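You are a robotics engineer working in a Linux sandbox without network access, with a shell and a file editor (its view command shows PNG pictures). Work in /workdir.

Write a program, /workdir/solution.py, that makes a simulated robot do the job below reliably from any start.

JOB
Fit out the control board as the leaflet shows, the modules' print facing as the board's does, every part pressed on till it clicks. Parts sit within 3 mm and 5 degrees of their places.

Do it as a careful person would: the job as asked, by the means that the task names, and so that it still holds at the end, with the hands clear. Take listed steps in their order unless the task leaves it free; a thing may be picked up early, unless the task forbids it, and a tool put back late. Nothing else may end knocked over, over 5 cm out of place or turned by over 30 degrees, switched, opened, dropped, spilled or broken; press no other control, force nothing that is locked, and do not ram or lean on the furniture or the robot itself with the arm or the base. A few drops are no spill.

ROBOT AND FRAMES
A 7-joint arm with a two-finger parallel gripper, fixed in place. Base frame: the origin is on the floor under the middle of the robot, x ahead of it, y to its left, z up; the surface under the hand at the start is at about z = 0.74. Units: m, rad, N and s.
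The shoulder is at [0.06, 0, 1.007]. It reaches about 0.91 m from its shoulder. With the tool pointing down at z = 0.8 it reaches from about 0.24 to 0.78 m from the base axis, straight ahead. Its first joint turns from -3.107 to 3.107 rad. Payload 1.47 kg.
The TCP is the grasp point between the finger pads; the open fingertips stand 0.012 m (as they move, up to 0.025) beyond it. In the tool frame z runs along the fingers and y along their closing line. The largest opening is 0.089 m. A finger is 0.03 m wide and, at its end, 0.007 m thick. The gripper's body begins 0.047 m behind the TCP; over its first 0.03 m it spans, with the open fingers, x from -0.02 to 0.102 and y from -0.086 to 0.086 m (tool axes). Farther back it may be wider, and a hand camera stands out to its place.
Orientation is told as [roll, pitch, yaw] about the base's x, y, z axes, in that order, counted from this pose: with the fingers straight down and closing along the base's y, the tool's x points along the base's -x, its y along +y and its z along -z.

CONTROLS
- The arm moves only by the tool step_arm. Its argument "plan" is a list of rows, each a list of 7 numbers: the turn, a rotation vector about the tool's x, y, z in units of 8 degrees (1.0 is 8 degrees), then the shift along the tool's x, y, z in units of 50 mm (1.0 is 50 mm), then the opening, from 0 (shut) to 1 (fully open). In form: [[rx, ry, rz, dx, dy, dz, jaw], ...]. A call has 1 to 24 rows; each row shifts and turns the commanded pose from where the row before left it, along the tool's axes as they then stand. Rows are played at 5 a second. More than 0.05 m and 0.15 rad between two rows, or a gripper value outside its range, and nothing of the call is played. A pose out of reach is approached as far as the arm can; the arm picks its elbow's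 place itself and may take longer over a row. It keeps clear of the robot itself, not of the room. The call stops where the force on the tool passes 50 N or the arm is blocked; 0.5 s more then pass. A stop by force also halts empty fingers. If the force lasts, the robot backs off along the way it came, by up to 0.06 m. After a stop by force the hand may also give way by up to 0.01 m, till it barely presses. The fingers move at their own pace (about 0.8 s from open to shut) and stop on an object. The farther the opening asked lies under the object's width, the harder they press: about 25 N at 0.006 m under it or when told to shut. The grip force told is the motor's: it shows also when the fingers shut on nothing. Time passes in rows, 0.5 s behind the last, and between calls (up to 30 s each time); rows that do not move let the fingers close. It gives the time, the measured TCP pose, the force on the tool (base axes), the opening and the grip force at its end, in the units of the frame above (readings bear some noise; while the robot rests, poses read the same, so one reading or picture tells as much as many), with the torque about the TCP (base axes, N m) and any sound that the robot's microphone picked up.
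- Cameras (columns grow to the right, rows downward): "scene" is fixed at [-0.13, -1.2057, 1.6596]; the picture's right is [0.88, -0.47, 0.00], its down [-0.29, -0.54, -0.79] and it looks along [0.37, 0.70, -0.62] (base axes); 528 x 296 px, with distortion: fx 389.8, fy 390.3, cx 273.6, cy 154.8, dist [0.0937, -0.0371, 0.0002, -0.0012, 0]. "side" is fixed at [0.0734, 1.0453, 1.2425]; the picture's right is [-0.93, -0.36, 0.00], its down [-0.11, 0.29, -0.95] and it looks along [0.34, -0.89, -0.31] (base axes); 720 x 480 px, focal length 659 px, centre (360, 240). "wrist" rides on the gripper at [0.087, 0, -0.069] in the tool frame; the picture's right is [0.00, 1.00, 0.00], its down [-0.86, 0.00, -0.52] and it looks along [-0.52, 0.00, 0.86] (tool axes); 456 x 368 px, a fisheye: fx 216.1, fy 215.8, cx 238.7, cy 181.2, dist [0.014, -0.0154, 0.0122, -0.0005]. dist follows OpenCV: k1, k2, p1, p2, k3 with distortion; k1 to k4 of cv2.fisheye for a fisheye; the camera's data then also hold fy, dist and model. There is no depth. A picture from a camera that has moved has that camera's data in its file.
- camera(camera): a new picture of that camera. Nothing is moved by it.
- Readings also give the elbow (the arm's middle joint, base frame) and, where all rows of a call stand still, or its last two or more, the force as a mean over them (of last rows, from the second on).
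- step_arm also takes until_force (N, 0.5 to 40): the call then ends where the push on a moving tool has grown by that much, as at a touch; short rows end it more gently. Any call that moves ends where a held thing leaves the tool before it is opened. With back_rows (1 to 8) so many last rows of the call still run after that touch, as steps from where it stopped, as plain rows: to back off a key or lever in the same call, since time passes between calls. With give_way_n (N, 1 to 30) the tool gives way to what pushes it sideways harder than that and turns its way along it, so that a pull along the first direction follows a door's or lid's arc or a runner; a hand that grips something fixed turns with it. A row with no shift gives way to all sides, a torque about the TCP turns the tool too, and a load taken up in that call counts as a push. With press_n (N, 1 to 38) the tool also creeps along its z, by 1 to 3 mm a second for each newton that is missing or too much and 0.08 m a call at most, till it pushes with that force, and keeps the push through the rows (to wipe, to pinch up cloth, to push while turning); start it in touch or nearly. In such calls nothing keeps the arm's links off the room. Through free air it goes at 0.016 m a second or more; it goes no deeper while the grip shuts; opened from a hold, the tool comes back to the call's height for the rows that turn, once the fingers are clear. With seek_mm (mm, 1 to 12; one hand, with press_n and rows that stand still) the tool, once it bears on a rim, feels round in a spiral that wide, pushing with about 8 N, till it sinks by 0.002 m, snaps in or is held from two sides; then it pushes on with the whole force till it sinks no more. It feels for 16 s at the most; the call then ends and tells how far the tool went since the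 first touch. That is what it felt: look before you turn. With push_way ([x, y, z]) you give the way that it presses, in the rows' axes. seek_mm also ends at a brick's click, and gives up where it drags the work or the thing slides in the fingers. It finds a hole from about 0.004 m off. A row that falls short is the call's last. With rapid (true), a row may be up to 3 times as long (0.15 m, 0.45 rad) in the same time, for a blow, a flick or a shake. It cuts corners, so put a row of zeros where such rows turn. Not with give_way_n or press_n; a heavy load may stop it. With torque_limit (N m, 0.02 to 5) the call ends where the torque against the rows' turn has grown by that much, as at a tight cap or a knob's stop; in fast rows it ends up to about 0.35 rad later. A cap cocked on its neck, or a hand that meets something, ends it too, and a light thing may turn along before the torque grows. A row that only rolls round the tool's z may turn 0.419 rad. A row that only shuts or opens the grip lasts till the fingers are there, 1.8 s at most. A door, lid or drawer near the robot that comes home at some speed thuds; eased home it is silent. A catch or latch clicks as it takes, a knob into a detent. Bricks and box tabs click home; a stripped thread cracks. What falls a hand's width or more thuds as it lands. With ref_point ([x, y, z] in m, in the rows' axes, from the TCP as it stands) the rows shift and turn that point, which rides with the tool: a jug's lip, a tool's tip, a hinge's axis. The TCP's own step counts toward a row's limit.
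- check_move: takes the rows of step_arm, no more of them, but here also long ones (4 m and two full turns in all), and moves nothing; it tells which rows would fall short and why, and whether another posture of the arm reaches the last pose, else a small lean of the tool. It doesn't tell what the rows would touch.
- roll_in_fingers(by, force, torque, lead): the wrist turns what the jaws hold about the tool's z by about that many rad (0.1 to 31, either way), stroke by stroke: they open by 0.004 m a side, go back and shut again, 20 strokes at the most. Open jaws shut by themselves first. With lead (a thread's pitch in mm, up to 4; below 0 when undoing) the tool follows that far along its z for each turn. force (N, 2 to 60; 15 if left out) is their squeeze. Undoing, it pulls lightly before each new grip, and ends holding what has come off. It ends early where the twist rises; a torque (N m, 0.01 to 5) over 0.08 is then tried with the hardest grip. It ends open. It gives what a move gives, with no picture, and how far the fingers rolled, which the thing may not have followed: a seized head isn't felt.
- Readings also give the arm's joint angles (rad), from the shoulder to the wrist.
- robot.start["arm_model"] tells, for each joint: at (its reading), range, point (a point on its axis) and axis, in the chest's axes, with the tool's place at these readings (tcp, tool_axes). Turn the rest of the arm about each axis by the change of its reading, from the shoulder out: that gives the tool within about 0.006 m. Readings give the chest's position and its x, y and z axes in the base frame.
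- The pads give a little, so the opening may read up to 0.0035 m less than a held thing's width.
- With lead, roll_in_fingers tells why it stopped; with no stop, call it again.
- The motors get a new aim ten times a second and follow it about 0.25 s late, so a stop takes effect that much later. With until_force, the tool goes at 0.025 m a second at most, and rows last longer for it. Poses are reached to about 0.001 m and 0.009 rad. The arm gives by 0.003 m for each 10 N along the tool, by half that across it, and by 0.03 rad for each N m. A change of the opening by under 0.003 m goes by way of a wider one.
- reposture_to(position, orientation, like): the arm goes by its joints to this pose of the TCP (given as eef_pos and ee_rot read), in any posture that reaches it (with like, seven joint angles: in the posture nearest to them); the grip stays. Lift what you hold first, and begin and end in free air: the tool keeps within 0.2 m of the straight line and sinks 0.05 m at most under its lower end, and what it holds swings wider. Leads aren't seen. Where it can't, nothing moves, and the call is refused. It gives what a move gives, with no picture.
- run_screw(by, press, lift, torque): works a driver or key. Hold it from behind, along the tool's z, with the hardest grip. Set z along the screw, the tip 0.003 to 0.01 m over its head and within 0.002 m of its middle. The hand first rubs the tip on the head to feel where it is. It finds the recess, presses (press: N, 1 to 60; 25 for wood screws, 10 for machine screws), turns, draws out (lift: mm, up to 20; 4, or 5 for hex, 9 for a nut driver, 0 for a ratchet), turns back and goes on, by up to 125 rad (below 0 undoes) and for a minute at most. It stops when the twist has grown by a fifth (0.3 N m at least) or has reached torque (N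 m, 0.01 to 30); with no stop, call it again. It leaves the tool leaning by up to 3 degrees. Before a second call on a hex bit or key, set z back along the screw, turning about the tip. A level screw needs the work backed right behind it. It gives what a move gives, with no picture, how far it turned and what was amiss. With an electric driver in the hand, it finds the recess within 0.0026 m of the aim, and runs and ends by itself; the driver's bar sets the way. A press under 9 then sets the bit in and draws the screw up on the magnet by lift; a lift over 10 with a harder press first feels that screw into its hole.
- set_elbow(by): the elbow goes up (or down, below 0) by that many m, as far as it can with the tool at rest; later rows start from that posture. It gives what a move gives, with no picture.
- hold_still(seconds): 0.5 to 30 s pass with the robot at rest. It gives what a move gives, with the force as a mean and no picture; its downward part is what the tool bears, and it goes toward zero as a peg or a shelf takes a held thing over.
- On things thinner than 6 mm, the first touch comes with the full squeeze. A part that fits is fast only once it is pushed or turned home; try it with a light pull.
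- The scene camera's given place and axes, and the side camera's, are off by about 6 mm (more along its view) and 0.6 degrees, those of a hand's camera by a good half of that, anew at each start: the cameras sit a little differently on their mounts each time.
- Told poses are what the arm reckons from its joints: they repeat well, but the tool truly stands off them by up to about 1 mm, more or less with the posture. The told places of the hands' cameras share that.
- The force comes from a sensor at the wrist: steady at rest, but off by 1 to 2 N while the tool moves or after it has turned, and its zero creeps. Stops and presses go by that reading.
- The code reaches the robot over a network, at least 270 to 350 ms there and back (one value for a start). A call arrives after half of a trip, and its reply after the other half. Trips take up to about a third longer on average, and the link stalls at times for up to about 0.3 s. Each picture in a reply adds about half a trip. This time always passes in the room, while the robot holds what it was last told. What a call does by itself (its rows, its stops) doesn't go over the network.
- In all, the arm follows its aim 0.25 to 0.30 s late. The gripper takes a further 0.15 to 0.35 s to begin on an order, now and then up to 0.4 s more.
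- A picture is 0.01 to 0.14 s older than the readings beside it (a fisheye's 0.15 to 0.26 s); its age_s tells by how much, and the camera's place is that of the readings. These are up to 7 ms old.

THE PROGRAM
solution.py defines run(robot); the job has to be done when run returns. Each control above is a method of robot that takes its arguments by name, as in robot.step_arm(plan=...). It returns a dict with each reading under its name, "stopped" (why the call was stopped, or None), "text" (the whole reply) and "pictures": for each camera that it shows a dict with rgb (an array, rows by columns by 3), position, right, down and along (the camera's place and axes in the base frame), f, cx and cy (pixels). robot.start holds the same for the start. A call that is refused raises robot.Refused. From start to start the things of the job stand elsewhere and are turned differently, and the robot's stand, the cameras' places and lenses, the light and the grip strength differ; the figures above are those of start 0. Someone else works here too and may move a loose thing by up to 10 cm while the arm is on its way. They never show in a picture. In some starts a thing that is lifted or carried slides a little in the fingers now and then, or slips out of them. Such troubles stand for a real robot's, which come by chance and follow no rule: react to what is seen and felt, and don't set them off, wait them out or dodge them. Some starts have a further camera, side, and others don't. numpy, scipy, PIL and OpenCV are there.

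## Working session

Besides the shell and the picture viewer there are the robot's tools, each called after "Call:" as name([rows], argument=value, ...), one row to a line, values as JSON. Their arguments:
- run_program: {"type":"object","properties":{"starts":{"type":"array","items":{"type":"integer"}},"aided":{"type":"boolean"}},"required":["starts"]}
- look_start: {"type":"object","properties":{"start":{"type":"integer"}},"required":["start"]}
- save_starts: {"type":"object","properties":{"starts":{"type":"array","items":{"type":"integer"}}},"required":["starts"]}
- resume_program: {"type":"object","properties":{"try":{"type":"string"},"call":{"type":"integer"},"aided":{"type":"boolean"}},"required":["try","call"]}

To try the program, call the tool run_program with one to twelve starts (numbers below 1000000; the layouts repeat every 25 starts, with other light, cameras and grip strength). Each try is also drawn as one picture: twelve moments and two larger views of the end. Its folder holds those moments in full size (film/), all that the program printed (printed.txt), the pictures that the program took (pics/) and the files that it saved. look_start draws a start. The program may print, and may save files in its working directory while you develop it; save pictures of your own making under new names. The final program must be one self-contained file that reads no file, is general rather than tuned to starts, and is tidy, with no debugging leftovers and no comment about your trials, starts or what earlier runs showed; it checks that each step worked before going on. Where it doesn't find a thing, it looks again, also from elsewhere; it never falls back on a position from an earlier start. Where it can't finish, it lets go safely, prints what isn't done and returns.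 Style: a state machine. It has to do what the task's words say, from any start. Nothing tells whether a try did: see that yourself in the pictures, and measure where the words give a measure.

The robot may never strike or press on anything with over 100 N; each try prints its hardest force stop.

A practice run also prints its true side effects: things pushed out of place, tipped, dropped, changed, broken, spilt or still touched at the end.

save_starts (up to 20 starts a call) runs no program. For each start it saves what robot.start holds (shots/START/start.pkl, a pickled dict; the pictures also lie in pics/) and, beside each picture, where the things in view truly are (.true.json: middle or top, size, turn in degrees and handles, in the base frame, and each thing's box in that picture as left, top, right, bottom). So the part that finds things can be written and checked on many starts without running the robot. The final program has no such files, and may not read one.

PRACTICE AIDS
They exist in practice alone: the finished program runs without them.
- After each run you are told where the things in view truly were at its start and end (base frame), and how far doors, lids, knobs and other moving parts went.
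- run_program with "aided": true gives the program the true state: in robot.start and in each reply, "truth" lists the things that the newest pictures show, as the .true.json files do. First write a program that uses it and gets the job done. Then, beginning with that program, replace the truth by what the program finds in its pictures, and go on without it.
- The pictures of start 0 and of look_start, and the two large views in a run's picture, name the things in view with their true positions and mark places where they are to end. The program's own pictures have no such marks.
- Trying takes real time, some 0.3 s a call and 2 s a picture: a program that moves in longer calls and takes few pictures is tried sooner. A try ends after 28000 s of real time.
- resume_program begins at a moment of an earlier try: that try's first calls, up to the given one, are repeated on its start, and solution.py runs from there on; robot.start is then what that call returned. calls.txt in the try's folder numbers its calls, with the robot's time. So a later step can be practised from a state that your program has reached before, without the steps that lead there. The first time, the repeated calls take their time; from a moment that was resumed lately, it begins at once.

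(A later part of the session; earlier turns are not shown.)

```bash
cd /workdir; cat src/f_find.py
```

```text
# --------------------------------------------------------------------------- finding things

Sighting = namedtuple("Sighting", "score frame")
UNSEEN = Sighting(0.0, None)
SURE, LIKELY, FAINT = 0.6, 0.42, 0.3
CELL = 0.004
ON_LEVEL = freedom((5, 5, 0), (0, 0, 10))
ANY_WAY = freedom((5, 5, 5), (10, 10, 10))
FACES = (EZ, EX, EY, -EX, -EY, -EZ)


def best_of(sightings):
    return max(sightings, key=lambda sighting: sighting.score, default=UNSEEN)


def patch(floor, middle, radius):
    """The part of a grid round a point."""
    rows, columns = np.nonzero(np.linalg.norm((floor - middle)[..., :2], axis=2) < radius)
    return floor[rows.min():rows.max() + 1, columns.min():columns.max() + 1] if len(rows) else floor


def best_views(views, point, screens=Boxes(), count=4):
    return sorted((view for view in views if view.sees(point[None], screens)[0]),
                  key=lambda view: np.linalg.norm(view.eye - point))[:count]


class Finder:
    """Looks for things in a set of views, past what is known to stand there."""

    def __init__(self, views, palette, screens=Boxes()):
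        self.views, self.palette, self.screens = views, palette, screens

    @cached_property
    def backdrops(self):
        return [view.silhouettes(self.screens.grown(MM)) for view in self.views]

    def about(self, point, count=4):
        screens = self.screens.near(point, 0.15)
        return Finder(best_views(self.views, point, screens, count), self.palette, screens)

    def rate(self, shape, frame, offsets=np.zeros((1, 3))):
        """How well edges and colours in the pictures suit the shape, at each offset from a pose (1 at best)."""
        sums, counts = np.zeros((3, len(offsets))), np.full((3, 1), 5.0)
        thin = slice(None, None, 1 if len(offsets) == 1 else 2)
        for view in self.views:
            eye = apply(inv(frame), view.eye)
            points, _, normals, printed = trace(shape, frame, view, self.screens)
            points, (x, y) = points[~printed][thin], normals[~printed][thin].T
            grain = sample(view.grain, view.project(points + offsets[:, None]))
            sums[0] += grain[..., 0] @ (x * x - y * y) + grain[..., 1] @ (2 * x * y)
            counts[0] += len(points)
            points, normals, paints, square = shape.surface(eye)
            points, lit = apply(frame, points), normals @ frame[2, :3] > 0.4
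            square = square * view.sees(points, self.screens)
            pixels = view.project(points + offsets[:, None])
            for paint, up in set(zip(paints, lit)):
                pick = (paints == paint) & (lit == up)
                sums[1] += self.palette.suits(view, pixels[:, pick], paint, up) @ square[pick]
            counts[1] += square.sum()
            points = apply(frame, shape.surround(eye)[thin])
            pixels = view.project(points[view.sees(points, self.screens)] + offsets[:, None])
            sums[2] += self.palette.suits(view, pixels, shape.body.paint).sum(1)
            sums[2] += self.palette.suits(view, pixels, shape.body.paint, False).sum(1) / 2
            counts[2] += pixels.shape[1]
        edges, inside, outside = sums / counts
        return np.sqrt(np.maximum(edges + 0.1, 0.01) * np.maximum(inside - 0.4 * outside, 0.01))

    def judge(self, shape, frame):
        """Score of a pose; a thing has to rest on something and cannot stand inside it."""
        boxes = shape.boxes.at(frame)
        rests = abs(min(boxes.gap(self.screens), boxes.lowest() - BENCH_Z)) < 0.0055
        return Sighting(float(self.rate(shape, frame)[0]) if rests else 0.0, frame)

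    def search(self, shape, frames, offsets=np.zeros((1, 3)), keep=1):
        """The best few of some poses, each moved to its best offset."""
        scores = np.array([self.rate(shape, frame, offsets) for frame in frames])
        return [shifted(frames[k], offsets[scores[k].argmax()]) for k in np.argsort(-scores.max(1))[:keep]]

    def refine(self, shape, frame, moves=ON_LEVEL):
        """Fit a pose to the edges and tell which way round the part stands."""
        frame = fit(shape, frame, self.views, moves, self.screens, radii=(2.5, 2, 1.4, 1))[0]
        return best_of(self.judge(shape, frame @ turn) for turn in (np.eye(4), HALF_TURN))

    def confirm(self, shape, frame):
        """The pose of a resting part made exact, or None if its place is in view and it does not show there."""
        if max(view.sees(apply(frame, shape.edges[0]), self.screens).mean() for view in self.views) < 0.25:
            return frame
        seen = fit(shape, frame, self.views, freedom((1, 1, 0), (0, 0, 2)), self.screens)[0]
        distance, angle = apart(frame, seen)
        offsets = disc(0.016, 0.002)
        scores = self.rate(shape, seen, offsets)
        score = scores[np.linalg.norm(offsets, axis=1) < 0.003].max()
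        return seen if score > max(LIKELY, scores.max() - 0.02) and distance < 0.004 and angle < 8 * DEG else None

    def heat(self, points, looks, damping=0.0):
        """How much all views agree that one of some (paint, lit) pairs shows at each point."""
        flat = points.reshape(-1, 3)
        total, weight = np.zeros(len(flat)), np.full(len(flat), 0.15)
        for view, backdrop in zip(self.views, self.backdrops):
            trust = np.minimum(1, (0.3 / np.linalg.norm(flat - view.eye, axis=1)) ** 3)
            near = trust > 0.1
            pixels = view.project(flat[near])
            trust = trust[near] * sample(view.open, pixels, smooth=cv2.INTER_NEAREST)
            total[near] += trust * sample(self.palette.stands_out(view, looks, backdrop, damping), pixels)
            weight[near] += trust
        return (total / weight).reshape(points.shape[:-1]) ** 2

    def hot_spots(self, points, looks, size, count, depth=0.0, cell=CELL):
        """Where on a grid a patch of some size has these looks, with nothing known at a depth under it."""
        heat = self.heat(points, looks, 0.3 if depth else 0.7)
        warm = heat > 0.03
        warm[warm] = ~self.screens.grown(0.003).hide(points[warm] - depth * EZ, 100 * EZ)
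        heat = ndimage.gaussian_filter(heat * warm, 0.5 * size / cell)
        peaks = (heat == ndimage.maximum_filter(heat, round(0.028 / cell))) & (heat > max(0.06, 0.3 * heat.max()))
        spots = points[peaks][np.argsort(-heat[peaks])]
        return list(itertools.islice((spot for spot in spots if len(best_views(self.views, spot)) > 1), count))

    def on_bench(self, shape, up, floor, count=3):
        """Sightings of a shape that rests with its direction `up` upward somewhere on a level grid."""
        mark = shape.telltale if up is EZ else shape.body
        crown = mark.middle + up * 0.8 * mark.half
        height = apply(shape.resting(up, np.zeros(3)), crown)[2]
        size = mark.half[up == 0]
        sightings = []
        for spot in self.hot_spots(floor + height * EZ, [(mark.paint, True)], np.mean(size), count, height):
            frames = [shape.resting(up, spot, yaw) for yaw in np.arange(0, 360, 15) * DEG]
            frames = [shifted(frame, spot - apply(frame, crown)) for frame in frames]
            offsets = disc(0.005 + 0.45 * np.linalg.norm(size), 0.003)
            sightings += [self.about(spot).refine(shape, frame)
                          for frame in self.about(spot, 3).search(shape, frames, offsets, keep=3)]
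        return sightings

    def settle(self, shape, frame):
        """Let a rough pose tilt and rise as the pictures ask."""
        for angle in np.array([15, 10, 6]) * DEG:
            twists = np.r_[np.zeros((1, 6)), np.eye(6)[3:] * angle, -np.eye(6)[3:] * angle]
            frames = [twisted(frame, twist, apply(frame, shape.middle)) for twist in twists]
            frame = self.search(shape, frames, ball(0.0045, 0.002))[0]
        return self.refine(shape, frame, ANY_WAY)

    def tumbled(self, shape, floor, count=2):
        """Sightings of a shape that lies any way, also on or against other things, over a level grid."""
        space = floor[::2, ::2, None] + np.arange(min(shape.half), 0.09 + min(shape.half), 2 * CELL)[:, None] * EZ
        looks = [(shape.body.paint, lit) for lit in (True, False)]
        ups = [unit(np.array(up, float)) for up in itertools.product((-1, 0, 1), repeat=3) if any(up)]
        sightings = []
        for spot in self.hot_spots(space, looks, np.mean(shape.half), count, cell=2 * CELL):
            frames = [shape.resting(up, spot, yaw) for up in ups if tuple(up[:2]) >= (0, 0)
                      for yaw in np.arange(0, 360, 22.5) * DEG]
            frames = [shifted(frame, spot - apply(frame, shape.body.middle)) for frame in frames]
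            close = self.about(spot + 0.005 * EZ, 3)
            step = 0.002 + 0.06 * max(shape.half)
            sightings += [close.settle(shape, frame) for frame in close.search(shape, frames, ball(3 * step, step), keep=6)]
        return sightings

    def anywhere(self, shape, floor):
        """The best sighting of a shape in any pose; one that rests flat on the bench is preferred."""
        flat = best_of(sighting for up in FACES for sighting in self.on_bench(shape, up, floor))
        loose = best_of(self.tumbled(shape, floor))
        return loose if loose.score > flat.score + 0.06 else flat

    def in_hand(self, shape, frame, tool):
        """Sighting of a held part that is expected at a pose but may have slid between the pads, mostly downward."""
        middle = apply(frame, shape.middle)

        def doubt(offsets, angle):
            drop = np.maximum(-offsets[..., 2:], 0)
            return 12 * np.linalg.norm(offsets + drop * EZ, axis=-1) + 2 * drop[..., 0] + 0.4 * abs(angle)

        def fitted(start, shift, turn):
            moves = freedom((shift + 0.7, 0.3, shift), (0.2, turn, 0.2), tool[:3, :3])
            end = fit(shape, start, self.views, moves, self.screens, radii=(2.5, 2, 1.4, 1))[0]
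            return Sighting(self.rate(shape, end)[0] - doubt(apply(end, shape.middle) - middle, apart(frame, end)[1]), end)

        offsets, starts = disc(0.018, 0.001)[:, :2] @ tool[:3, [0, 2]].T, []
        for angle in np.arange(-30, 31, 3) * DEG:
            turned = twisted(frame, np.r_[0, 0, 0, tool[:3, 1] * angle], middle)
            near = offsets[doubt(offsets, angle) < 0.25]
            scores = self.rate(shape, turned, near) - doubt(near, angle)
            starts.append(Sighting(scores.max(), shifted(turned, near[scores.argmax()])))
        steady = fitted(frame, 0.3, 0.3)
        slid = best_of(fitted(start.frame, 1.0, 1.5) for start in sorted(starts, key=lambda start: -start.score)[:3])
        if slid.score > max(steady.score + 0.07, FAINT):
            return slid
        return steady if steady.score > FAINT else Sighting(steady.score, frame)

    def bench(self):
        """A grid over the bench top, NaN beyond its edges, and points along these edges."""
        floor = lattice(np.arange(-0.3, 1.1, CELL), np.arange(-1.0, 1.0, CELL), BENCH_Z)
        green = ndimage.binary_opening(self.heat(floor, [("bench", True)]) > 0.35, iterations=6)
        outside = np.ones(green.shape, np.uint8)
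        cv2.fillConvexPoly(outside, cv2.convexHull(np.argwhere(green)[:, ::-1].astype(np.int32)), 0)
        beyond = ndimage.distance_transform_edt(outside)
        floor[beyond * CELL > 0.03] = np.nan
        return floor, floor[beyond == 1]

    def leaflet(self, board):
        """Pose of the leaflet's sheet, which leans behind the board."""
        frames = [board @ pose([0, 0.25, 0], rot(EZ * yaw)) @ LEAFLET_LEAN for yaw in np.arange(-24, 25, 4) * DEG]
        frame = self.search(LEAFLET, frames, disc(0.2, 0.015))[0]
        for slides in ([0.0], np.arange(-0.2, 0.2, 0.01)):
            frame = self.search(LEAFLET, [frame @ pose(slide * EX) for slide in slides])[0]
            frame = fit(LEAFLET, frame, self.views, freedom((20, 20, 0), (0, 0, 5)), radii=(10, 8, 6, 4, 3, 2))[0]
        return self.judge(LEAFLET, frame)

    def strip(self, floor):
        sightings = []
        for spot in self.hot_spots(floor + STRIP.middle, [("pink", True)], 0.1, 1):
            frames = [STRIP.resting(EZ, spot - STRIP.middle, yaw) for yaw in np.arange(0, 180, 5) * DEG]
            frame = self.about(spot).search(STRIP, frames, disc(0.06, 0.006))[0]
            sightings.append(self.refine(STRIP, fit(STRIP, frame, self.views, ON_LEVEL, radii=(6, 4))[0]))
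        return best_of(sightings)


def read_palette(views, board):
    """The palette under the present light, from the board's plate and the bench round it."""
    plate = lattice(np.arange(-0.14, 0.14, 0.005), [-0.108, -0.02, 0.02], 0.012).reshape(-1, 3)
    ring = lattice(np.arange(-0.3, 0.3, 0.008), np.arange(-0.15, 0.15, 0.008)).reshape(-1, 3)
    places = apply(board, plate), apply(board, ring[BOARD.boxes.distances(ring).min(1) > 0.015])
    return Palette(*[np.median(np.concatenate([sample(view.rgb, view.project(points[view.sees(points)]))
                                               for view in views]), 0) for points in places])


def lip_points(side):
    """Points across the middle of a module's lip at one end, from a little under it to a little over it."""
    return lattice(np.arange(-7, 8) * MM, np.arange(-2, 5.1, 0.5) * MM, side * 0.0234)[..., [0, 2, 1]]


def notched(view, shape, frame, side):
    """Whether the middle of a module's lip differs from the lip on both sides: in hue, or on a drab part in shade."""
    lip = lip_points(side)
    wall = sample(view.rgb, view.project(apply(frame, lip[4:11] + 0.01 * EZ))).mean((0, 1))
    tones = np.log(ndimage.uniform_filter1d(sample(view.rgb, view.project(apply(frame, lip))), 4, 1) + 0.3 * wall + 4)
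    tones -= (0.4 if shape.body.paint in ("black", "brown", "cream") else 0.9) * tones.mean(2, keepdims=True)
    left, right = (tones[5:10].mean(0) - stub.mean(0) for stub in (tones[:3], tones[-3:]))
    return np.sum(left * right, 1).max() > 0.24 ** 2
```

```bash
cd /workdir; cat src/g_room.py src/h_arm.py
```

```text
# --------------------------------------------------------------------------- the room and planning in it

Move = namedtuple("Move", "item tool hover width opening target")
BENCH = Boxes([pose([0.5, 0.0, BENCH_Z - 0.1])], [[1.5, 1.5, 0.1]])
ARM_FOOT = Boxes([pose([SHOULDER[0], 0.0, 0.83])], [[0.07, 0.07, 0.1]])
CRUISE_Z = BENCH_Z + 0.115
LEANS = np.arange(-30, 61, 7.5) * DEG
LET_GO = 0.008
SAFE_INSET = 0.19


def lifted(tool, load, way=EZ, height=CRUISE_Z):
    """The tool pose moved along a way until all of its load is above a height."""
    return shifted(tool, way * max(0.035, height - load.at(tool).lowest()) / way[2])


def within_reach(tool, farthest=1.0):
    """The tool pose moved toward or away from the shoulder as little as the arm needs, or None."""
    out = (tool[:3, 3] - SHOULDER) * (1, 1, 0)
    first = min(0.0, farthest - np.linalg.norm(out))
    tools = (shifted(tool, unit(out) * (first + k * 0.015)) for k in sorted(range(-25, 15), key=abs))
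    return next(filter(reachable, tools), None)


def tumbles(frame):
    """How many quarter turns a part is from standing upright."""
    return round(math.acos(np.clip(frame[2, 2], -1, 1)) / (math.pi / 2))


def grip_width(shape, axis):
    return 2 * float(shape.half @ axis)


def grasps(shape, frame, axis, up, leans):
    """Tool poses that grip a part across one of its axes, each with a merit in mm for how well the pads bear."""
    u, v = (e for e in np.eye(3) if e @ axis == 0)
    half, centre = shape.body.half, apply(frame, np.where(axis, shape.middle, shape.body.middle))
    face = np.array([s * u + t * v for s in spread(half @ u, MM) for t in spread(half @ v, MM)]) @ frame[:3, :3].T
    tip = fingertip(grip_width(shape, axis))
    for across, lean in itertools.product((frame[:3, :3] @ axis, -frame[:3, :3] @ axis), leans):
        axes = np.array([cross(up, across), across, -up]).T @ rot(EY * lean)
        if not reachable(pose(centre - 0.03 * axes[:, 2], axes)):
            continue
        x, _, z = (face @ axes).T
        deepest = min(z.max() - 0.002, z.min() + 0.036)
        for aside, depth in itertools.product(np.arange(-7, 8) * 0.003, np.arange(deepest, z.min() + 0.004, -0.0015)):
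            bears = (np.abs(x - aside) < 0.014) & (z < depth)
            if bears.sum() > 40:
                lever = np.linalg.norm(face[bears, :2].mean(0))
                merit = 1.5 * bears.sum() ** 0.42 - (0.4 * lever + 0.15 * abs(aside)) / MM - 3 * abs(lean)
                yield merit, pose(centre + axes @ [aside, 0, depth - tip], axes)


class Room:
    """Where everything stands, and the ways of the hand between these things."""

    def __init__(self):
        self.board = self.strip = self.leaflet = None
        self.loose = {}
        self.mounted = []
        self.floor = self.rim = self.bare = None

    def map_bench(self, floor, rim):
        self.floor, self.rim = floor, rim
        spots = floor[::5, ::5][~np.isnan(floor[::5, ::5, 0])]
        self.bare = spots[self.inset(spots) > 0.07]

    def inset(self, points):
        """How far points are from the bench's edge."""
        return KDTree(self.rim[:, :2]).query(points[..., :2])[0]

    def seat(self, item):
        host = self.board if item.host is None else self.seat(ITEMS[item.host])
        return host @ pose(np.multiply(item.place, MM))

    def things(self, *without):
        """Boxes round all known things but some items."""
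        sets = [(BOARD.boxes, self.board), (STRIP.boxes, self.strip), (LEAFLET_STAND, self.leaflet)]
        sets += [(item.shape.boxes, self.seat(item)) for item in self.mounted if item not in without]
        sets += [(item.shape.boxes, frame) for item, frame in self.loose.items() if item not in without]
        return sum((boxes.at(frame) for boxes, frame in sets if frame is not None), ARM_FOOT)

    def route(self, joints, goal, load):
        """Joint angles to swing through so that arm and load get to a tool pose clear of everything, or None."""
        things = self.things() + BENCH

        def clear(a, b):
            path = np.linspace(a, b, 3 + int(np.abs((b - a) * (1, 1, 1, 1, 0.5, 0.5, 0.25)).max() / 0.04))
            gaps = [(load.at(forward(q)[0]) + forearm(q)).gap(things, 0.02) for q in path]
            return min(gaps) > min(gaps[0], max(gaps[-1], 0.01)) - 0.004

        def inward(tool, share, height):
            middle = SHOULDER + 0.4 * EX if self.board is None else self.board[:3, 3]
            return within_reach(lifted(shifted(tool, share * (middle - tool[:3, 3]) * (1, 1, 0)), load, EZ, height))

        ways = [[goal]]
        for share, rise in ((0.0, 0.03), (0.35, 0.03), (0.7, 0.06), (0.3, 0.2), (1.0, 0.2)):
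            first, last = (inward(tool, share, CRUISE_Z + rise) for tool in (forward(joints)[0], goal))
            ways += [[tool for tool in way if tool is not None] + [goal] for way in ([first], [last], [first, last])]
        for way in ways:
            stops = [joints] + [posture(tool) for tool in way]
            if all(q is not None for q in stops) and all(map(clear, stops, stops[1:])):
                return stops[1:]
        return None

    def way_in(self, move, load):
        """Tool poses that lift a gripped part; near the bench's edge it is kept low and taken inward first."""
        things, start = self.things(), move.tool[:3, 3]
        climb = 0.008 * unit((move.hover - move.tool)[:3, 3])
        inward = azimuth(start - self.rim[np.linalg.norm(self.rim - start, axis=1).argmin()])

        def toward(bearing):
            tools, step = [shifted(move.tool, k * climb) for k in (1, 2)], 0.01 * heading(bearing)
            while tools[-1][2, 3] < move.hover[2, 3] - 0.001:
                ahead = shifted(tools[-1], step)
                top = lifted(ahead, load, climb)
                free = (self.inset(tools[-1][:3, 3]) < min(SAFE_INSET, self.inset(ahead[:3, 3])) and reachable(ahead, top)
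                        and np.ptp([posture(tool) for tool in (move.tool, ahead, top)], axis=0).max() < 0.9
                        and load.at(ahead, between(ahead, top, 0.5), top).gap(things, 0.01) > 0.006)
                tools.append(ahead if free else shifted(tools[-1], climb))
            return tools

        def risk(tools):
            places = np.array(tools)[:, :3, 3]
            return (places[:, 2] - start[2]) @ np.exp(-self.inset(places) / 0.06)

        return min((toward(inward + turn * DEG) for turn in (0, 25, -25, 50, -50)), key=risk)

    def lookout(self, eye, facing=None, lean=20 * DEG):
        """A free tool pose that brings the hand's camera near a place, or None."""
        things = self.things() + BENCH
        out = azimuth(eye - SHOULDER)
        axes = tool_axes(out if facing is None else facing, lean)
        for retreat in np.arange(0, 0.2, 0.015):
            tool = within_reach(pose(eye - axes @ CAMERA_MOUNT[:3, 3] + retreat * (EZ - heading(out)), axes))
            if tool is not None and (hand(FULL_OPENING).at(tool) + forearm(posture(tool))).gap(things) > 0.03:
                return tool
        return None

    def end_on(self, item, opening, joints):
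        """A free tool pose near some joint angles that shows the lip at one end of a module, and which end."""
        frame, things, others = self.loose[item], self.things() + BENCH, self.things(item).grown(0.002)
        options = []
        for side, skew, distance in itertools.product((1, -1), (0, 20, -20), (0.16, 0.19, 0.23)):
            lip = apply(frame, lip_points(side)[:, 6])
            eye = lip[7] + distance * unit(heading(azimuth(side * frame[:3, 1]) + skew * DEG) + EZ)
            if others.hide(lip, eye).any():
                continue
            for turn, lean in itertools.product(range(-150, 151, 30), (-20, 0, 25, 45)):
                axes = tool_axes(azimuth(eye - SHOULDER) + turn * DEG, lean * DEG)
                tool = pose(eye - axes @ CAMERA_MOUNT[:3, 3], axes)
                if unit(lip[7] - eye) @ axes @ CAMERA_MOUNT[:3, 2] > 0.75 and reachable(tool):
                    options.append((np.abs(posture(tool) - joints).max() + 15 * distance + abs(skew) / 60, tool, side))
        for _, tool, side in sorted(options, key=lambda option: option[0]):
            lip, eye = apply(frame, lip_points(side)[:, 6]), apply(tool, CAMERA_MOUNT[:3, 3])
            if ((hand(opening).at(tool) + forearm(posture(tool))).gap(things) > 0.025
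                    and not fingers(opening).grown(0.002).at(tool).hide(lip, eye).any()
                    and apply(inv(tool @ CAMERA_MOUNT), lip[7])[1] < 0.45 * np.linalg.norm(lip[7] - eye)):
                return tool, side
        return None, 0

    def seat_gap(self, item, held, width):
        """Clearance of the hand when it lets go of a part in its seat; below zero where it cannot get there."""
        tool = self.seat(item) @ inv(held)
        if not reachable(tool, lifted(tool, item.shape.boxes.at(held))):
            return -1.0
        return (hand(width + LET_GO) + fingers(width)).at(tool).gap(self.things(item), 0.004)

    def best_pick(self, item, frame, options, onward, without=()):
        """The best of some (merit, tool pose, width) options that the hand has room for, or None.

        `onward` gives a bonus of at most 8 for going on with a grip, or None where that cannot be done."""
        others = self.things(item, *without).near(frame[:3, 3], 0.45)
        around = others + item.shape.boxes.at(frame)
        best, most = None, -math.inf
        for merit, tool, width in sorted(options, key=lambda option: -option[0]):
            if merit + 18 <= most:
                break
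            shut = hand(width).at(tool)
            if shut.lowest() < BENCH_Z + 0.0025 or shut.gap(others, 0.002) < 0.001:
                continue
            openings = [min(width + 2 * play, FULL_OPENING) for play in (0.008, 0.005, 0.003)]
            gap, opening = max((hand(opening).at(tool).gap(around, 0.005), opening) for opening in openings)
            merit += 2 * gap / MM
            bonus = onward(inv(tool) @ frame, width) if gap > 0.001 and merit + 8 > most else None
            if bonus is None or merit + bonus <= most or not reachable(tool) or forearm(posture(tool)).gap(others) < 0:
                continue
            for way in (unit(EZ - tool[:3, 1] * tool[2, 1]), unit(EZ - tool[:3, 1] * tool[2, 1] - tool[:3, 2])):
                hover = lifted(tool, hand(width) + item.shape.boxes.at(inv(tool) @ frame), way)
                path = [between(tool, hover, share) for share in (0.05, 0.12, 0.25, 0.45, 0.7, 1)]
                if (reachable(hover) and np.abs(posture(hover) - posture(tool)).max() < 0.9
                        and hand(opening).at(*path).gap(around, 0.002) > 0.0008):
                    best, most = Move(item, tool, hover, width, opening, None), merit + bonus
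                    break
        return best

    def plan_mount(self, item, without=()):
        """A grip straight from above the part with which it can be pressed into its seat."""
        frame, width = self.loose[item], grip_width(item.shape, EY)

        def onward(held, _):
            gap = self.seat_gap(item, held, width)
            return 2 * gap / MM if gap > 0.001 else None

        if frame[2, 2] < 0.7:
            return None
        options = [(merit, tool, width) for merit, tool in grasps(item.shape, frame, EY, frame[:3, 2], [0.0])]
        return self.best_pick(item, frame, [option for option in options if option[0] > 7], onward, without)

    @staticmethod
    def rest_for(shape, held, width):
        """The most upright way to set a held part down, as its direction that then points up, or None."""
        corners = apply(inv(held), hand(width).corners())
        return next((up for up in FACES if held[2, :3] @ up < -0.38
                     and (corners @ up).min() > (shape.corners @ up).min() + 0.0025), None)

    def plan_regrip(self, item, frame, without=()):
        """Any grip with which the part can be set down elsewhere, as upright as can be."""
        shape, options = item.shape, []
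        for axis, handicap in ((EY, 0), (EX, 1), (EZ, 15)):
            across, width = frame[:3, :3] @ axis, grip_width(shape, axis)
            if abs(across[2]) < 0.72:
                for merit, tool in grasps(shape, frame, axis, unit(EZ - across * across[2]), LEANS):
                    held = inv(tool) @ frame
                    up = self.rest_for(shape, held, width)
                    if up is not None:
                        strain = max(0.0, held[0, :3] @ up - 0.87, -0.51 - held[0, :3] @ up)
                        options.append((merit - handicap + 22 * up[2] - 100 * strain, tool, width))
        return self.best_pick(item, frame, options, lambda held, width: 8, without)

    def free_place(self, item, held, width):
        """A pose on the bench where a held part can be set down and gripped well again, or None."""
        up, things = self.rest_for(item.shape, held, width), self.things(item)
        if up is None:
            up = min(FACES, key=lambda face: held[2, :3] @ face)
        space = things.distances(self.bare + 0.01 * EZ).min(1)
        stretch = np.abs(np.linalg.norm((self.bare - SHOULDER)[:, :2], axis=1) - 0.47)
        cost = (np.linalg.norm(self.bare - self.board[:3, 3], axis=1) + 6 * np.maximum(stretch - 0.08, 0)
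                - 5 * np.minimum(self.inset(self.bare), SAFE_INSET) - 12 * np.minimum(space, max(item.shape.half) + 0.055))
        load = hand(width + 2 * LET_GO) + item.shape.boxes.at(held)
        aims = 0
        for spot, turn in itertools.product(self.bare[np.argsort(cost)[:150]], (0, 40, -40, 80, -80, 115, -115)):
            facing = azimuth((item.shape.resting(up, spot) @ inv(held))[:3, 0])
            frame = item.shape.resting(up, spot, azimuth(spot - SHOULDER) + turn * DEG - facing)
            tool = frame @ inv(held)
            hover = lifted(tool, load)
            if (load.at(tool, hover).gap(things) > 0.012 and reachable(tool, hover) and abs(posture(tool)[5]) > 0.25
                    and np.abs(posture(hover) - posture(tool)).max() < 0.7):
                aims += 1
                onward = None if up[2] > 0 or aims > 8 else self.plan_regrip(item, frame)
                if onward is None or self.rest_for(item.shape, inv(onward.tool) @ frame, onward.width)[2] > up[2]:
                    return frame
        return None

    def plan(self, item):
        """The next pick toward mounting an item: of the item itself, or of a neighbour that is in the way."""
        def pick(*without):
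            return self.plan_mount(item, without) or self.plan_regrip(item, self.loose[item], without)

        move = self.plan_mount(item)
        if move is not None:
            return move._replace(target=self.seat(item))
        move = pick()
        distances = {other: np.linalg.norm(frame[:3, 3] - self.loose[item][:3, 3]) for other, frame in self.loose.items()}
        neighbours = [other for other in sorted(distances, key=distances.get) if other != item][:3]
        if move is None:
            for other in sorted(neighbours, key=lambda other: pick(other) is None):
                move = move or self.plan_regrip(other, self.loose[other])
        return move


# --------------------------------------------------------------------------- the robot

ROW_TURN = 8 * DEG
ROW_SHIFT = 0.05
MOST_ROWS = 24
GIVE = np.array([0.15, 0.15, 0.3]) * MM


class Arm:
    """The robot's controls in terms of poses, with its latest readings."""

    def __init__(self, robot):
        self.robot = robot
        self.correction = np.eye(4)
        self.clicked = False
        self.note(robot.start)
        self.opening = self.width

    def note(self, reply):
        self.tool = pose(reply["eef_pos"], Rotation.from_euler("xyz", reply["ee_rot"]).as_matrix() @ TOOL_DOWN)
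        self.joints = np.array(reply["joint angles"])
        self.force = np.array(reply["force"])
        self.width = reply["width"]
        self.clicked |= any(sound in str(reply.get("heard")) for sound in ("snap", "click"))
        return reply["stopped"] is None

    def look(self):
        view = View(self.robot.camera(camera="wrist")["pictures"]["wrist"], self.width, self.correction)
        self.tool = view.tool
        return view

    def play(self, steps, **options):
        """Play some relative poses as rows; tells whether all of them ran."""
        jaw = min(1.0, self.opening / FULL_OPENING)
        rows = [np.r_[rotvec(step) / ROW_TURN, step[:3, 3] / ROW_SHIFT, jaw].tolist() for step in steps]
        return all(self.note(self.robot.step_arm(plan=rows[k:k + MOST_ROWS], **options))
                   for k in range(0, len(rows), MOST_ROWS))

    def through(self, tools, **options):
        return self.play([inv(a) @ b for a, b in zip([self.tool, *tools], tools)], **options)

    def line(self, goal, stride=0.02, **options):
        distance, angle = apart(self.tool, goal)
        shares = np.linspace(0, 1, 2 + int(max(distance / stride, angle / 0.06)))[1:]
        return self.through([between(self.tool, goal, share) for share in shares], **options)

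    def feel(self, goal, stride=0.02, force=6.0):
        """Go straight toward a pose until something is touched; tells whether the way was free."""
        return self.line(goal, stride, until_force=force)

    def swing(self, joints, halvings=4):
        """Go by the joints; a long way, or one that the arm refuses, is taken in halves."""
        tool, change = forward(joints)[0], np.abs(joints - self.joints)
        turn = Rotation.from_matrix(tool[:3, :3] @ TOOL_DOWN).as_euler("xyz")
        if change[0] < 1.2 and change.max() < 2.5:
            with contextlib.suppress(self.robot.Refused):
                return self.note(self.robot.reposture_to(position=tool[:3, 3].tolist(), orientation=turn.tolist(),
                                                         like=joints.tolist()))
        return halvings > 0 and all(self.swing(q, halvings - 1) for q in ((self.joints + joints) / 2, joints))

    def grip(self, opening):
        self.opening = opening
        self.play([np.eye(4)])

    def press(self, force, way, seconds=1.2, **options):
        self.play([np.eye(4)] * round(5 * seconds), press_n=force, push_way=(way @ self.tool[:3, :3]).tolist(), **options)

    def relax(self, idle_force):
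        """Take back the load that the arm's give has stored."""
        load = (self.force - idle_force) @ self.tool[:3, :3]
        if np.linalg.norm(load) > 2.5:
            self.play([pose(load * GIVE)])
```

```bash
cd /workdir; cat src/i_job.py; cat dev/debug.py dev/build.sh
```

```text
# --------------------------------------------------------------------------- the job

State = Enum("State", "FIND_BOARD SURVEY CHOOSE SEARCH READ_KEY APPROACH GRASP CARRY SET_DOWN ALIGN PRESS RETRY "
                      "RELEASE INSPECT FINISH DONE")
BOARD_EYES = ((-0.07, 0.0, 90), (0.0, -0.02, 0), (0.07, 0.0, -90))
BENCH_EYES = ((0.25, -0.1), (0.48, -0.08), (0.4, 0.17), (0.1, 0.16),
              (-0.2, 0.16), (-0.45, 0.17), (-0.5, -0.08), (-0.27, -0.08))
PRESS_FORCE, FIRM_FORCE = 16, 23
MOST_PICKS, MOST_SEARCHES, MOST_FITTINGS, MOST_DETOURS = 16, 16, 4, 8


class Job:
    """The state machine: each state is a method that does one step, checks it and gives the next state."""

    def __init__(self, robot):
        self.robot, self.arm, self.room = robot, Arm(robot), Room()
        self.palette = None
        self.views = []
        self.hints = {}
        self.keys_read = set()
        self.tries = Counter()
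        self.given_up = {}
        self.move = self.held = self.target = self.idle_force = None
        self.fittings = 0

    def run(self):
        state = State.FIND_BOARD
        while state is not State.DONE:
            state = getattr(self, state.name.lower())()

    # ----- helpers

    def again(self, what, most):
        """Count a try at something; tells whether it is still allowed."""
        self.tries[what] += 1
        return self.tries[what] <= most

    def finder(self, views, *without):
        return Finder(views, self.palette, self.room.things(*without))

    def load(self):
        """Boxes round the hand and what it holds."""
        boxes = hand(round(self.arm.width, 3))
        return boxes if self.held is None else boxes + self.move.item.shape.boxes.at(self.held)

    def holding(self):
        return abs(self.arm.width - self.move.width + 0.001) < 0.0035

    def travel(self, goal):
        stops = None if goal is None else self.room.route(self.arm.joints, goal, self.load())
        return stops is not None and all(map(self.arm.swing, stops))

    def rise(self):
        self.arm.line(lifted(self.arm.tool, self.load()))

    def look_from(self, tools):
        return [self.arm.look() for tool in tools if self.travel(tool)]

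    def board_views(self, height):
        board = self.room.board
        return self.look_from(self.room.lookout(apply(board, [x, y, height]), azimuth(board[:3, 1]) + turn * DEG)
                              for x, y, turn in BOARD_EYES)

    def board_guesses(self):
        """Rough poses of the board: from the fixed cameras, then from the hand held high."""
        fixed = [sight_board(View(picture)) for name, picture in self.robot.start["pictures"].items() if name != "wrist"]
        yield from (board for match, board in sorted(fixed, key=lambda guess: -guess[0]) if match > 0.5)
        for bearing in np.array([0, 40, 80, -40, -80]) * DEG:
            for view in self.look_from([self.room.lookout(SHOULDER + 0.45 * heading(bearing) + 0.2 * EZ)]):
                match, board = sight_board(view)
                if match > 0.42:
                    yield board

    def missing(self):
        """The parts whose place is not known, the largest first."""
        known = [*self.room.loose, *self.room.mounted, *self.given_up]
        return sorted((item for item in KIT if item not in known), key=lambda item: -np.prod(item.shape.half))

    def lose(self, item, near):
        """Forget where a part is and note where to look for it."""
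        self.room.loose.pop(item, None)
        self.keys_read.discard(item)
        self.hints[item] = near

    def take_stock(self, views):
        """Forget the loose parts that some views show not to be in their places any more."""
        for item, frame in list(self.room.loose.items()):
            middle = apply(frame, item.shape.middle)
            finder = self.finder([view for view in views if np.linalg.norm(view.eye - middle) < 0.36], item).about(middle)
            if len(finder.views) > 1 and finder.rate(item.shape, frame, disc(0.002, 0.001)).max() < LIKELY:
                self.lose(item, middle)

    def follow_part(self):
        """Look at the part to be picked and aim at where it shows; tells whether it is still there."""
        move = self.move
        frame = self.room.loose[move.item]
        seen = self.finder([self.arm.look().in_shade()], move.item).confirm(move.item.shape, frame)
        if seen is None:
            return False
        self.room.loose[move.item] = seen
        self.move = move._replace(tool=seen @ inv(frame) @ move.tool)
        return True

    def follow_hold(self):
        """Look at the held part and note where it is in the hand; gives the view, or None if the part is gone."""
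        view = self.arm.look()
        if not self.holding():
            return None
        screens = fingers(self.move.width + 0.002).at(view.tool) + self.room.things().near(view.tool[:3, 3], 0.12).grown(MM)
        finder = Finder([view.in_shade(with_fingers=True)], self.palette, screens)
        self.held = inv(view.tool) @ finder.in_hand(self.move.item.shape, view.tool @ self.held, view.tool).frame
        return view

    def follow_seat(self, view):
        """Aim at the seat as a view from above it shows it, which takes out the arm's own small errors."""
        room, item = self.room, self.move.item
        screens = sum((other.shape.boxes.at(room.seat(other)) for other in room.mounted),
                      item.shape.boxes.at(view.tool @ self.held)).grown(MM)
        board = fit(BOARD, room.board, [view], freedom((1, 1, 0), (0, 0, 0.1)), screens)[0]
        self.target = board @ inv(room.board) @ room.seat(item)

    def aim(self, above=0.0):
        """The tool pose that puts the held part some way over its target."""
        return shifted(self.target @ inv(self.held), above * EZ)

    def height(self):
        """How far the held part is over its target."""
        return (self.arm.tool @ self.held)[2, 3] - self.target[2, 3]

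    def dropped(self):
        self.lose(self.move.item, (self.arm.tool @ self.held)[:3, 3])
        self.held = None
        self.arm.grip(self.move.width + LET_GO)
        self.rise()
        return State.CHOOSE

    def elsewhere(self):
        """Give up the held part's target for a free place on the bench."""
        room = self.room
        if self.target is not None:
            room.bare = room.bare[np.linalg.norm((room.bare - self.target[:3, 3])[:, :2], axis=1) > 0.06]
        self.move = self.move._replace(target=None)
        return State.CARRY if self.again((self.move.item, "detour"), MOST_DETOURS) else State.FINISH

    # ----- states

    def find_board(self):
        """Find the board, and from close views of it the hand camera's seat, the light and the leaflet."""
        room = self.room
        for guess in self.board_guesses():
            room.board = guess
            views = self.board_views(0.24)
            match, board = max(map(sight_board, views), key=lambda sighting: sighting[0], default=(0, None))
            if match < 0.3 or len(views) < 2:
                continue
            board = fit(BOARD, board, views, freedom((20, 20, 0), (0, 0, 5)), radii=(8, 6, 4, 3))[0]
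            room.board, found, self.arm.correction = calibrate(board, views)
            if found > 0.4:
                self.palette, self.views = read_palette(views, room.board), views
                room.leaflet = self.finder(views).leaflet(room.board).frame
                return State.SURVEY
        room.board = None
        self.given_up = dict.fromkeys(KIT, "the board was not found")
        return State.FINISH

    def survey(self):
        """Look over the whole bench, each time from slightly other places, and find the missing parts."""
        room = self.room
        self.tries["survey"] += 1
        aside = 0.04 * heading(2.4 * self.tries["survey"]) * (self.tries["survey"] > 1)
        views = (self.views or self.board_views(0.27)) + self.look_from(
            room.lookout(apply(room.board, [x, y, 0.3]) + aside) for x, y in BENCH_EYES)
        self.views = []
        if room.floor is None:
            room.board, _, self.arm.correction = calibrate(room.board, views)
            self.palette = read_palette(views, room.board)
            room.map_bench(*self.finder(views).bench())
        room.strip = None
        strip = self.finder(views).strip(room.floor)
        room.strip = strip.frame if strip.score > LIKELY else None
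        self.take_stock(views)
        for count in (2, 5):
            for item in self.missing():
                finder = self.finder(views)
                best = best_of(sighting for up in FACES[:3 if item.host else 1]
                               for sighting in finder.on_bench(item.shape, up, room.floor, count))
                if best.score > SURE:
                    room.loose[item] = best.frame
        for item in self.missing():
            best = self.finder(views).anywhere(item.shape, room.floor)
            if best.score > 0:
                self.hints[item] = apply(best.frame, item.shape.middle)
        return State.CHOOSE

    def choose(self):
        """Account for all parts, then plan a pick for the next one in the leaflet's order."""
        if self.missing():
            return State.SEARCH
        item = next((item for item in KIT if item not in self.room.mounted and item not in self.given_up), None)
        if item is None:
            return State.INSPECT
        if item.host and ITEMS[item.host] not in self.room.mounted:
            self.given_up[item] = f"the {item.host} is not on the board"
        elif not self.again((item, "pick"), MOST_PICKS):
            self.given_up[item] = "it could not be gripped and pressed home"
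        else:
            self.move = self.room.plan(item)
            if self.move is not None:
                unread = self.move.target is not None and item in KEYED_ONLY and item not in self.keys_read
                return State.READ_KEY if unread else State.APPROACH
            self.lose(item, self.room.loose[item][:3, 3])
        return State.CHOOSE

    def search(self):
        """Look from three sides at where a missing part should be; with no such place, look everywhere."""
        item = self.missing()[0]
        if not self.again((item, "search"), MOST_SEARCHES):
            self.given_up[item] = "it was not found"
            return State.CHOOSE
        if item not in self.hints:
            return State.SURVEY
        spot = np.r_[self.hints.pop(item)[:2], BENCH_Z]
        bearing = azimuth(spot - SHOULDER) + 0.7 * (self.tries[item, "search"] - 1)
        views = self.look_from(self.room.lookout(spot + 0.21 * EZ + 0.075 * heading(bearing + turn))
                               for turn in np.array([-110, 0, 110]) * DEG)
        self.take_stock(views)
        for other in self.missing():
            best = self.finder(views).anywhere(other.shape, patch(self.room.floor, spot, 0.16))
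            if best.score > LIKELY:
                middle = apply(best.frame, other.shape.middle)
                if best.score > SURE or np.linalg.norm((middle - spot)[:2]) < 0.05:
                    self.room.loose[other] = best.frame
                else:
                    self.hints[other] = middle
        return State.CHOOSE

    def read_key(self):
        """Look at one end of a module without print for the notch that tells which way round it goes."""
        room, item = self.room, self.move.item
        tool, side = room.end_on(item, round(self.arm.width, 3), posture(self.move.hover))
        self.keys_read.add(item)
        for view in self.look_from([tool]):
            frame = self.finder([view.in_shade()], item).confirm(item.shape, room.loose[item])
            if frame is None:
                self.lose(item, room.loose[item][:3, 3])
            elif notched(view, item.shape, frame, side) != (side > 0):
                room.loose[item] = room.loose[item] @ HALF_TURN
        return State.CHOOSE

    def approach(self):
        """Bring the open fingers round the part, looking at it on the way."""
        arm, move = self.arm, self.move
        if self.travel(move.hover):
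            arm.opening = move.opening
            top = apply(self.room.loose[move.item], move.item.shape.corners)[:, 2].max()
            near = lifted(move.tool, fingers(move.width), (move.hover - move.tool)[:3, 3], top + 0.012)
            if self.follow_part() and arm.feel(near) and self.follow_part() and arm.feel(self.move.tool, 0.004):
                return State.GRASP
            arm.line(move.hover)
        self.lose(move.item, self.room.loose[move.item][:3, 3])
        return State.CHOOSE

    def grasp(self):
        """Shut the fingers, check by their opening that they hold the part, and lift it."""
        arm, move = self.arm, self.move
        frame = self.room.loose.pop(move.item)
        arm.grip(0.0)
        if not self.holding():
            arm.grip(move.opening)
            arm.line(move.hover)
            self.lose(move.item, frame[:3, 3])
            return State.CHOOSE
        self.held, self.target, self.fittings = inv(move.tool) @ frame, move.target, 0
        arm.through(self.room.way_in(move, self.load()))
        return State.CARRY

    def carry(self):
        """Take the part to over its seat, or over a free place if it has to be gripped anew."""
        move = self.move
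        self.target = self.room.free_place(move.item, self.held, move.width) if move.target is None else move.target
        if self.holding() and self.target is not None and self.travel(lifted(self.aim(), self.load())):
            self.arm.clicked = False
            return State.SET_DOWN if move.target is None else State.ALIGN
        if not self.holding():
            return self.dropped()
        return self.elsewhere()

    def set_down(self):
        """Stand the part on the bench and let go of it."""
        arm, room = self.arm, self.room
        if self.follow_hold() is None:
            return self.dropped()
        if arm.feel(self.aim(0.008)):
            if self.follow_hold() is None:
                return self.dropped()
            arm.feel(self.aim(-0.008), 0.0012, 3.0)
        if not self.holding():
            return self.dropped()
        if self.height() > 0.009:
            self.rise()
            return self.elsewhere()
        room.loose[self.move.item], self.held = self.target, None
        arm.grip(min(self.move.width + 2 * LET_GO, FULL_OPENING))
        self.rise()
        return State.CHOOSE

    def align(self):
        """Lower the part to just over its seat, measuring both on the way."""
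        self.idle_force = self.arm.force
        for above in (0.02, 0.009):
            view = self.follow_hold()
            if view is None:
                return self.dropped()
            self.follow_seat(view)
            if self.room.seat_gap(self.move.item, self.held, self.move.width) < 0 or self.held[2, 2] > -0.96:
                self.fittings = MOST_FITTINGS
                return State.RETRY
            if not self.arm.feel(self.aim(above)) and self.height() > 0.014 and not self.arm.clicked:
                return State.RETRY
        return State.PRESS

    def press(self):
        """Press the part home, harder by steps and only while it goes in, until it clicks."""
        arm = self.arm
        arm.press(PRESS_FORCE, -EZ, 2.4)
        if not arm.clicked and self.holding() and self.height() > 0.0035:
            arm.relax(self.idle_force)
            arm.press(PRESS_FORCE, -EZ, seek_mm=3)
        if not arm.clicked and self.holding() and self.height() < 0.004 and apart(arm.tool, self.aim())[1] < 3 * DEG:
            arm.press(FIRM_FORCE, -EZ)
        return State.RELEASE if arm.clicked else State.RETRY

    def retry(self):
        """Lift a part that did not go in. Its key may be at the other end, so it is tried both ways round."""
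        self.arm.relax(self.idle_force)
        if not self.holding():
            return self.dropped()
        self.rise()
        self.fittings += 1
        if self.fittings >= MOST_FITTINGS:
            self.move = self.move._replace(target=None)
        elif self.fittings == 2 or self.move.item in KEYED_ONLY:
            self.held = self.held @ HALF_TURN
        return State.CARRY

    def release(self):
        """Let go of the part that has clicked, and draw the hand away."""
        self.arm.relax(self.idle_force)
        self.arm.grip(self.move.width + LET_GO)
        self.held = None
        self.rise()
        self.room.mounted.append(self.move.item)
        return State.CHOOSE

    def inspect(self):
        """Look at the board from three sides; a part that is not in its seat is done again."""
        room = self.room
        views = self.board_views(0.26)
        for item in list(room.mounted):
            if self.finder(views, item).rate(item.shape, room.seat(item), ball(0.002, 0.001)).max() < FAINT:
                room.mounted.remove(item)
                self.lose(item, room.seat(item)[:3, 3])
        return State.CHOOSE if self.missing() else State.FINISH

    def finish(self):
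        """Leave the hand empty and clear, and tell what is not done."""
        if self.held is not None:
            self.arm.feel(shifted(self.arm.tool, (BENCH_Z - self.load().at(self.arm.tool).lowest()) * EZ), force=3.0)
            self.dropped()
        if self.room.board is not None:
            self.travel(self.room.lookout(apply(self.room.board, [0.0, -0.05, 0.42])))
        for item in KIT:
            if item not in self.room.mounted:
                print(f"Not done: the {item.name} is not mounted; {self.given_up.get(item, 'the arm had no free way')}.")
        return State.DONE


def run(robot):
    Job(robot).run()


import pickle, time, traceback, sys
np.set_printoptions(suppress=True, precision=1, linewidth=200)
LOG=[]; CALLS=[]; SNAP={}; ECHO=False; STOP_AFTER=18; LIMIT=2400; DROP=0
def log(*a):
    s=' '.join(str(x) for x in a); LOG.append(s)
    if ECHO: print(s,flush=True)
def six_(T): return np.r_[T[:3,3]/MM,rotvec(T)/DEG]
class Spy:
    def __init__(s,r): s.r=r; s.start=r.start; s.Refused=r.Refused; s.truth=None; s.clock=0; CALLS.append(('start',{},r.start))
    def __getattr__(s,n):
        def f(**k):
            try: o=getattr(s.r,n)(**k)
            except s.Refused as e: CALLS.append((n,k,str(e))); log('   REFUSED',n,e); raise
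            CALLS.append((n,k,o)); s.clock=o.get('clock',s.clock)
            if o.get('truth'): s.truth=o['truth']
            ex={a:b for a,b in k.items() if a not in('plan','position','orientation','like','camera','push_way')}
            if o.get('stopped') or o.get('heard') or 'press_n' in k or k.get('until_force',6)<6:
                j=s.job; h=''
                if j.held is not None and j.target is not None:
                    T=pose(o["eef_pos"], Rotation.from_euler("xyz", o["ee_rot"]).as_matrix() @ TOOL_DOWN); h=six_(inv(j.target)@T@j.held)
                log('    #%d'%(len(CALLS)-1),n,ex,'off',h,'F',o['force'],'w',o['width'],'heard',o.get('heard'),(o['stopped'] or '').replace('the force on the tool changed by as much as was asked; the commanded pose now lies on the row\'s line, as far along as the tool got','touch')[:230])
            return o
        return f
def true_of(j,item,frame):
    if not j.robot.truth: return ''
    c=apply(frame,item.shape.middle); t=min(j.robot.truth,key=lambda t:np.linalg.norm(c-t.get('centre',9)))
    d=(np.array(t['centre'])-c)
    return '' if np.linalg.norm(d)>.02 else 'TRUE d%s yaw%.0f tilt%s'%(d@frame[:3,:3]/MM,wrap(t['yaw']*DEG-azimuth(frame[:3,0]))/DEG,t['tilt'])
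_in_hand=Finder.in_hand
def in_hand_(self,*a):
    r=_in_hand(self,*a); Finder.last=r.score; return r
Finder.in_hand=in_hand_
_any=Finder.anywhere
def any_(self,shape,floor,*a):
    r=_any(self,shape,floor,*a); log('    anywhere',next(i.name for i in KIT if i.shape is shape),'%.2f'%r.score,'' if r.frame is None else (r.frame[:3,3]/MM,'up',r.frame[2,:3])); return r
Finder.anywhere=any_
_notch=notched
def notched(v,sh,f,side):
    r=_notch(v,sh,f,side); log('    #%d notch side %d %s dist %.2f'%(len(CALLS)-1,side,r,np.linalg.norm(v.eye-f[:3,3]))); return r
_fit=fit
def fit(*a,**k):
    r=_fit(*a,**k); fit.found=r[1]; return r
class Dbg(Job):
    def follow_part(s,*a):
        it=s.move.item; f=s.room.loose[it]; look=s.arm.look; V=[]
        s.arm.look=lambda:(V.append(look()),V[-1])[1]
        r=Job.follow_part(s,*a); del s.arm.look; g=s.room.loose.get(it,f)
        log('    #%d part'%(len(CALLS)-1),r,'%.2f'%s.finder(V,it).rate(it.shape,g)[0],six_(inv(f)@g),true_of(s,it,g)); return r
    def follow_hold(s,*a):
        h=s.held; v=Job.follow_hold(s,*a)
        if v is None: log('    hold GONE',s.arm.width)
        else: log('    #%d hold %.2f'%(len(CALLS)-1,Finder.last),six_(inv(h)@s.held),true_of(s,s.move.item,v.tool@s.held))
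        return v
    def follow_seat(s,v):
        r=Job.follow_seat(s,v); log('      seat %.2f'%fit.found,six_(inv(s.room.seat(s.move.item))@s.target)[[0,1,2,5]],'part',six_(inv(s.target)@s.arm.tool@s.held)); return r
    def travel(s,g):
        n=len(CALLS); r=Job.travel(s,g)
        if not r or len(CALLS)-n>2: log('    travel',r,len(CALLS)-n,None if g is None else g[:3,3]/MM)
        return r
    def align(s):
        rng=s.__dict__.setdefault('rng',np.random.default_rng(int(abs(s.room.board[0,3]*1e7))))
        if s.again((s.move.item,'testdrop'),1) and rng.random()<DROP:
            T=s.arm.tool; p=apply(s.room.board,[rng.uniform(-.15,.15),rng.uniform(-.06,.12),0]); G=pose(np.r_[p[:2],T[2,3]+.005],rot(rng.normal(size=3)*[.1,.1,.4])@T[:3,:3])
            if s.travel(within_reach(G)):
                log('    TESTDROP'); s.arm.grip(s.move.width+.02); return s.dropped()
        return Job.align(s)
    def lose(s,item,near): log('    LOSE',item.name,near/MM); Job.lose(s,item,near)
    def snap(s):
        n=lambda k:k.name if isinstance(k,Item) else tuple(map(n,k)) if type(k) is tuple else k
        return copy.deepcopy(dict(board=s.room.board,strip=s.room.strip,leaflet=s.room.leaflet,loose={n(k):v for k,v in s.room.loose.items()},mounted=[n(k) for k in s.room.mounted],C=s.arm.correction,held=s.held,target=s.target,move=None if s.move is None else tuple(s.move._replace(item=s.move.item.name)),pal=None if s.palette is None else (PAINTS['plate']/s.palette.gain,s.palette.bench/s.palette.gain)))
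    def run(s):
        state=State.FIND_BOARD; s.count=Counter()
        while state is not State.DONE:
            t=time.process_time(); s.count[state.name]+=1; SNAP[len(CALLS)-1]=s.snap()
            if state.name not in('CHOOSE','GRASP','CARRY','ALIGN','PRESS','RELEASE'):
                m=s.move; x=''
                if state.name=='APPROACH': x='%s %s w%.0f o%.0f lean%.0f at %s'%(m.item.name,'MOUNT' if m.target is not None else 'REGRIP t%d'%tumbles(s.room.loose[m.item]),m.width/MM,m.opening/MM,np.arcsin(m.tool[2,0])/DEG,m.tool[:3,3]/MM)
                log('#%d %.0fs'%(len(CALLS)-1,s.robot.clock),state.name,x)
            prev=state; state=getattr(s,state.name.lower())()
            if prev.name=='SURVEY': log('    board',six_(s.room.board),'C',six_(s.arm.correction),'missing',[i.name for i in s.missing()],'cpu %.0f'%(time.process_time()-t))
            if prev.name=='GRASP': log('    grasp w',s.arm.width,CALLS[-1][2]['grasp_force'],state.name)
            if state is State.CHOOSE and (len(s.room.mounted)>=STOP_AFTER<18 or s.robot.clock>LIMIT): break
def run(robot):
    spy=Spy(robot); j=spy.job=Dbg(spy); t=time.time()
    try: j.run()
    except Exception: log(traceback.format_exc()); print(traceback.format_exc()[-300:])
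    finally:
        if not ECHO:
            open('log.txt','w').write('\n'.join(LOG)+'\n'); pickle.dump((CALLS,SNAP),open('calls.pkl','wb'))
        print('mounted',len(j.room.mounted),'clock',spy.clock,'real %.0f'%(time.time()-t),{k:v for k,v in j.count.items() if k in('SURVEY','SEARCH','SET_DOWN','RETRY','APPROACH','PUSH')})
#!/bin/bash
# build.sh [final | extra python lines]
cd /workdir; cat src/*.py > solution.py
if [ "$1" != final ]; then cat dev/debug.py >> solution.py; echo "$1" >> solution.py; fi
python -c "import solution" && wc -l solution.py; rm -rf __pycache__
```

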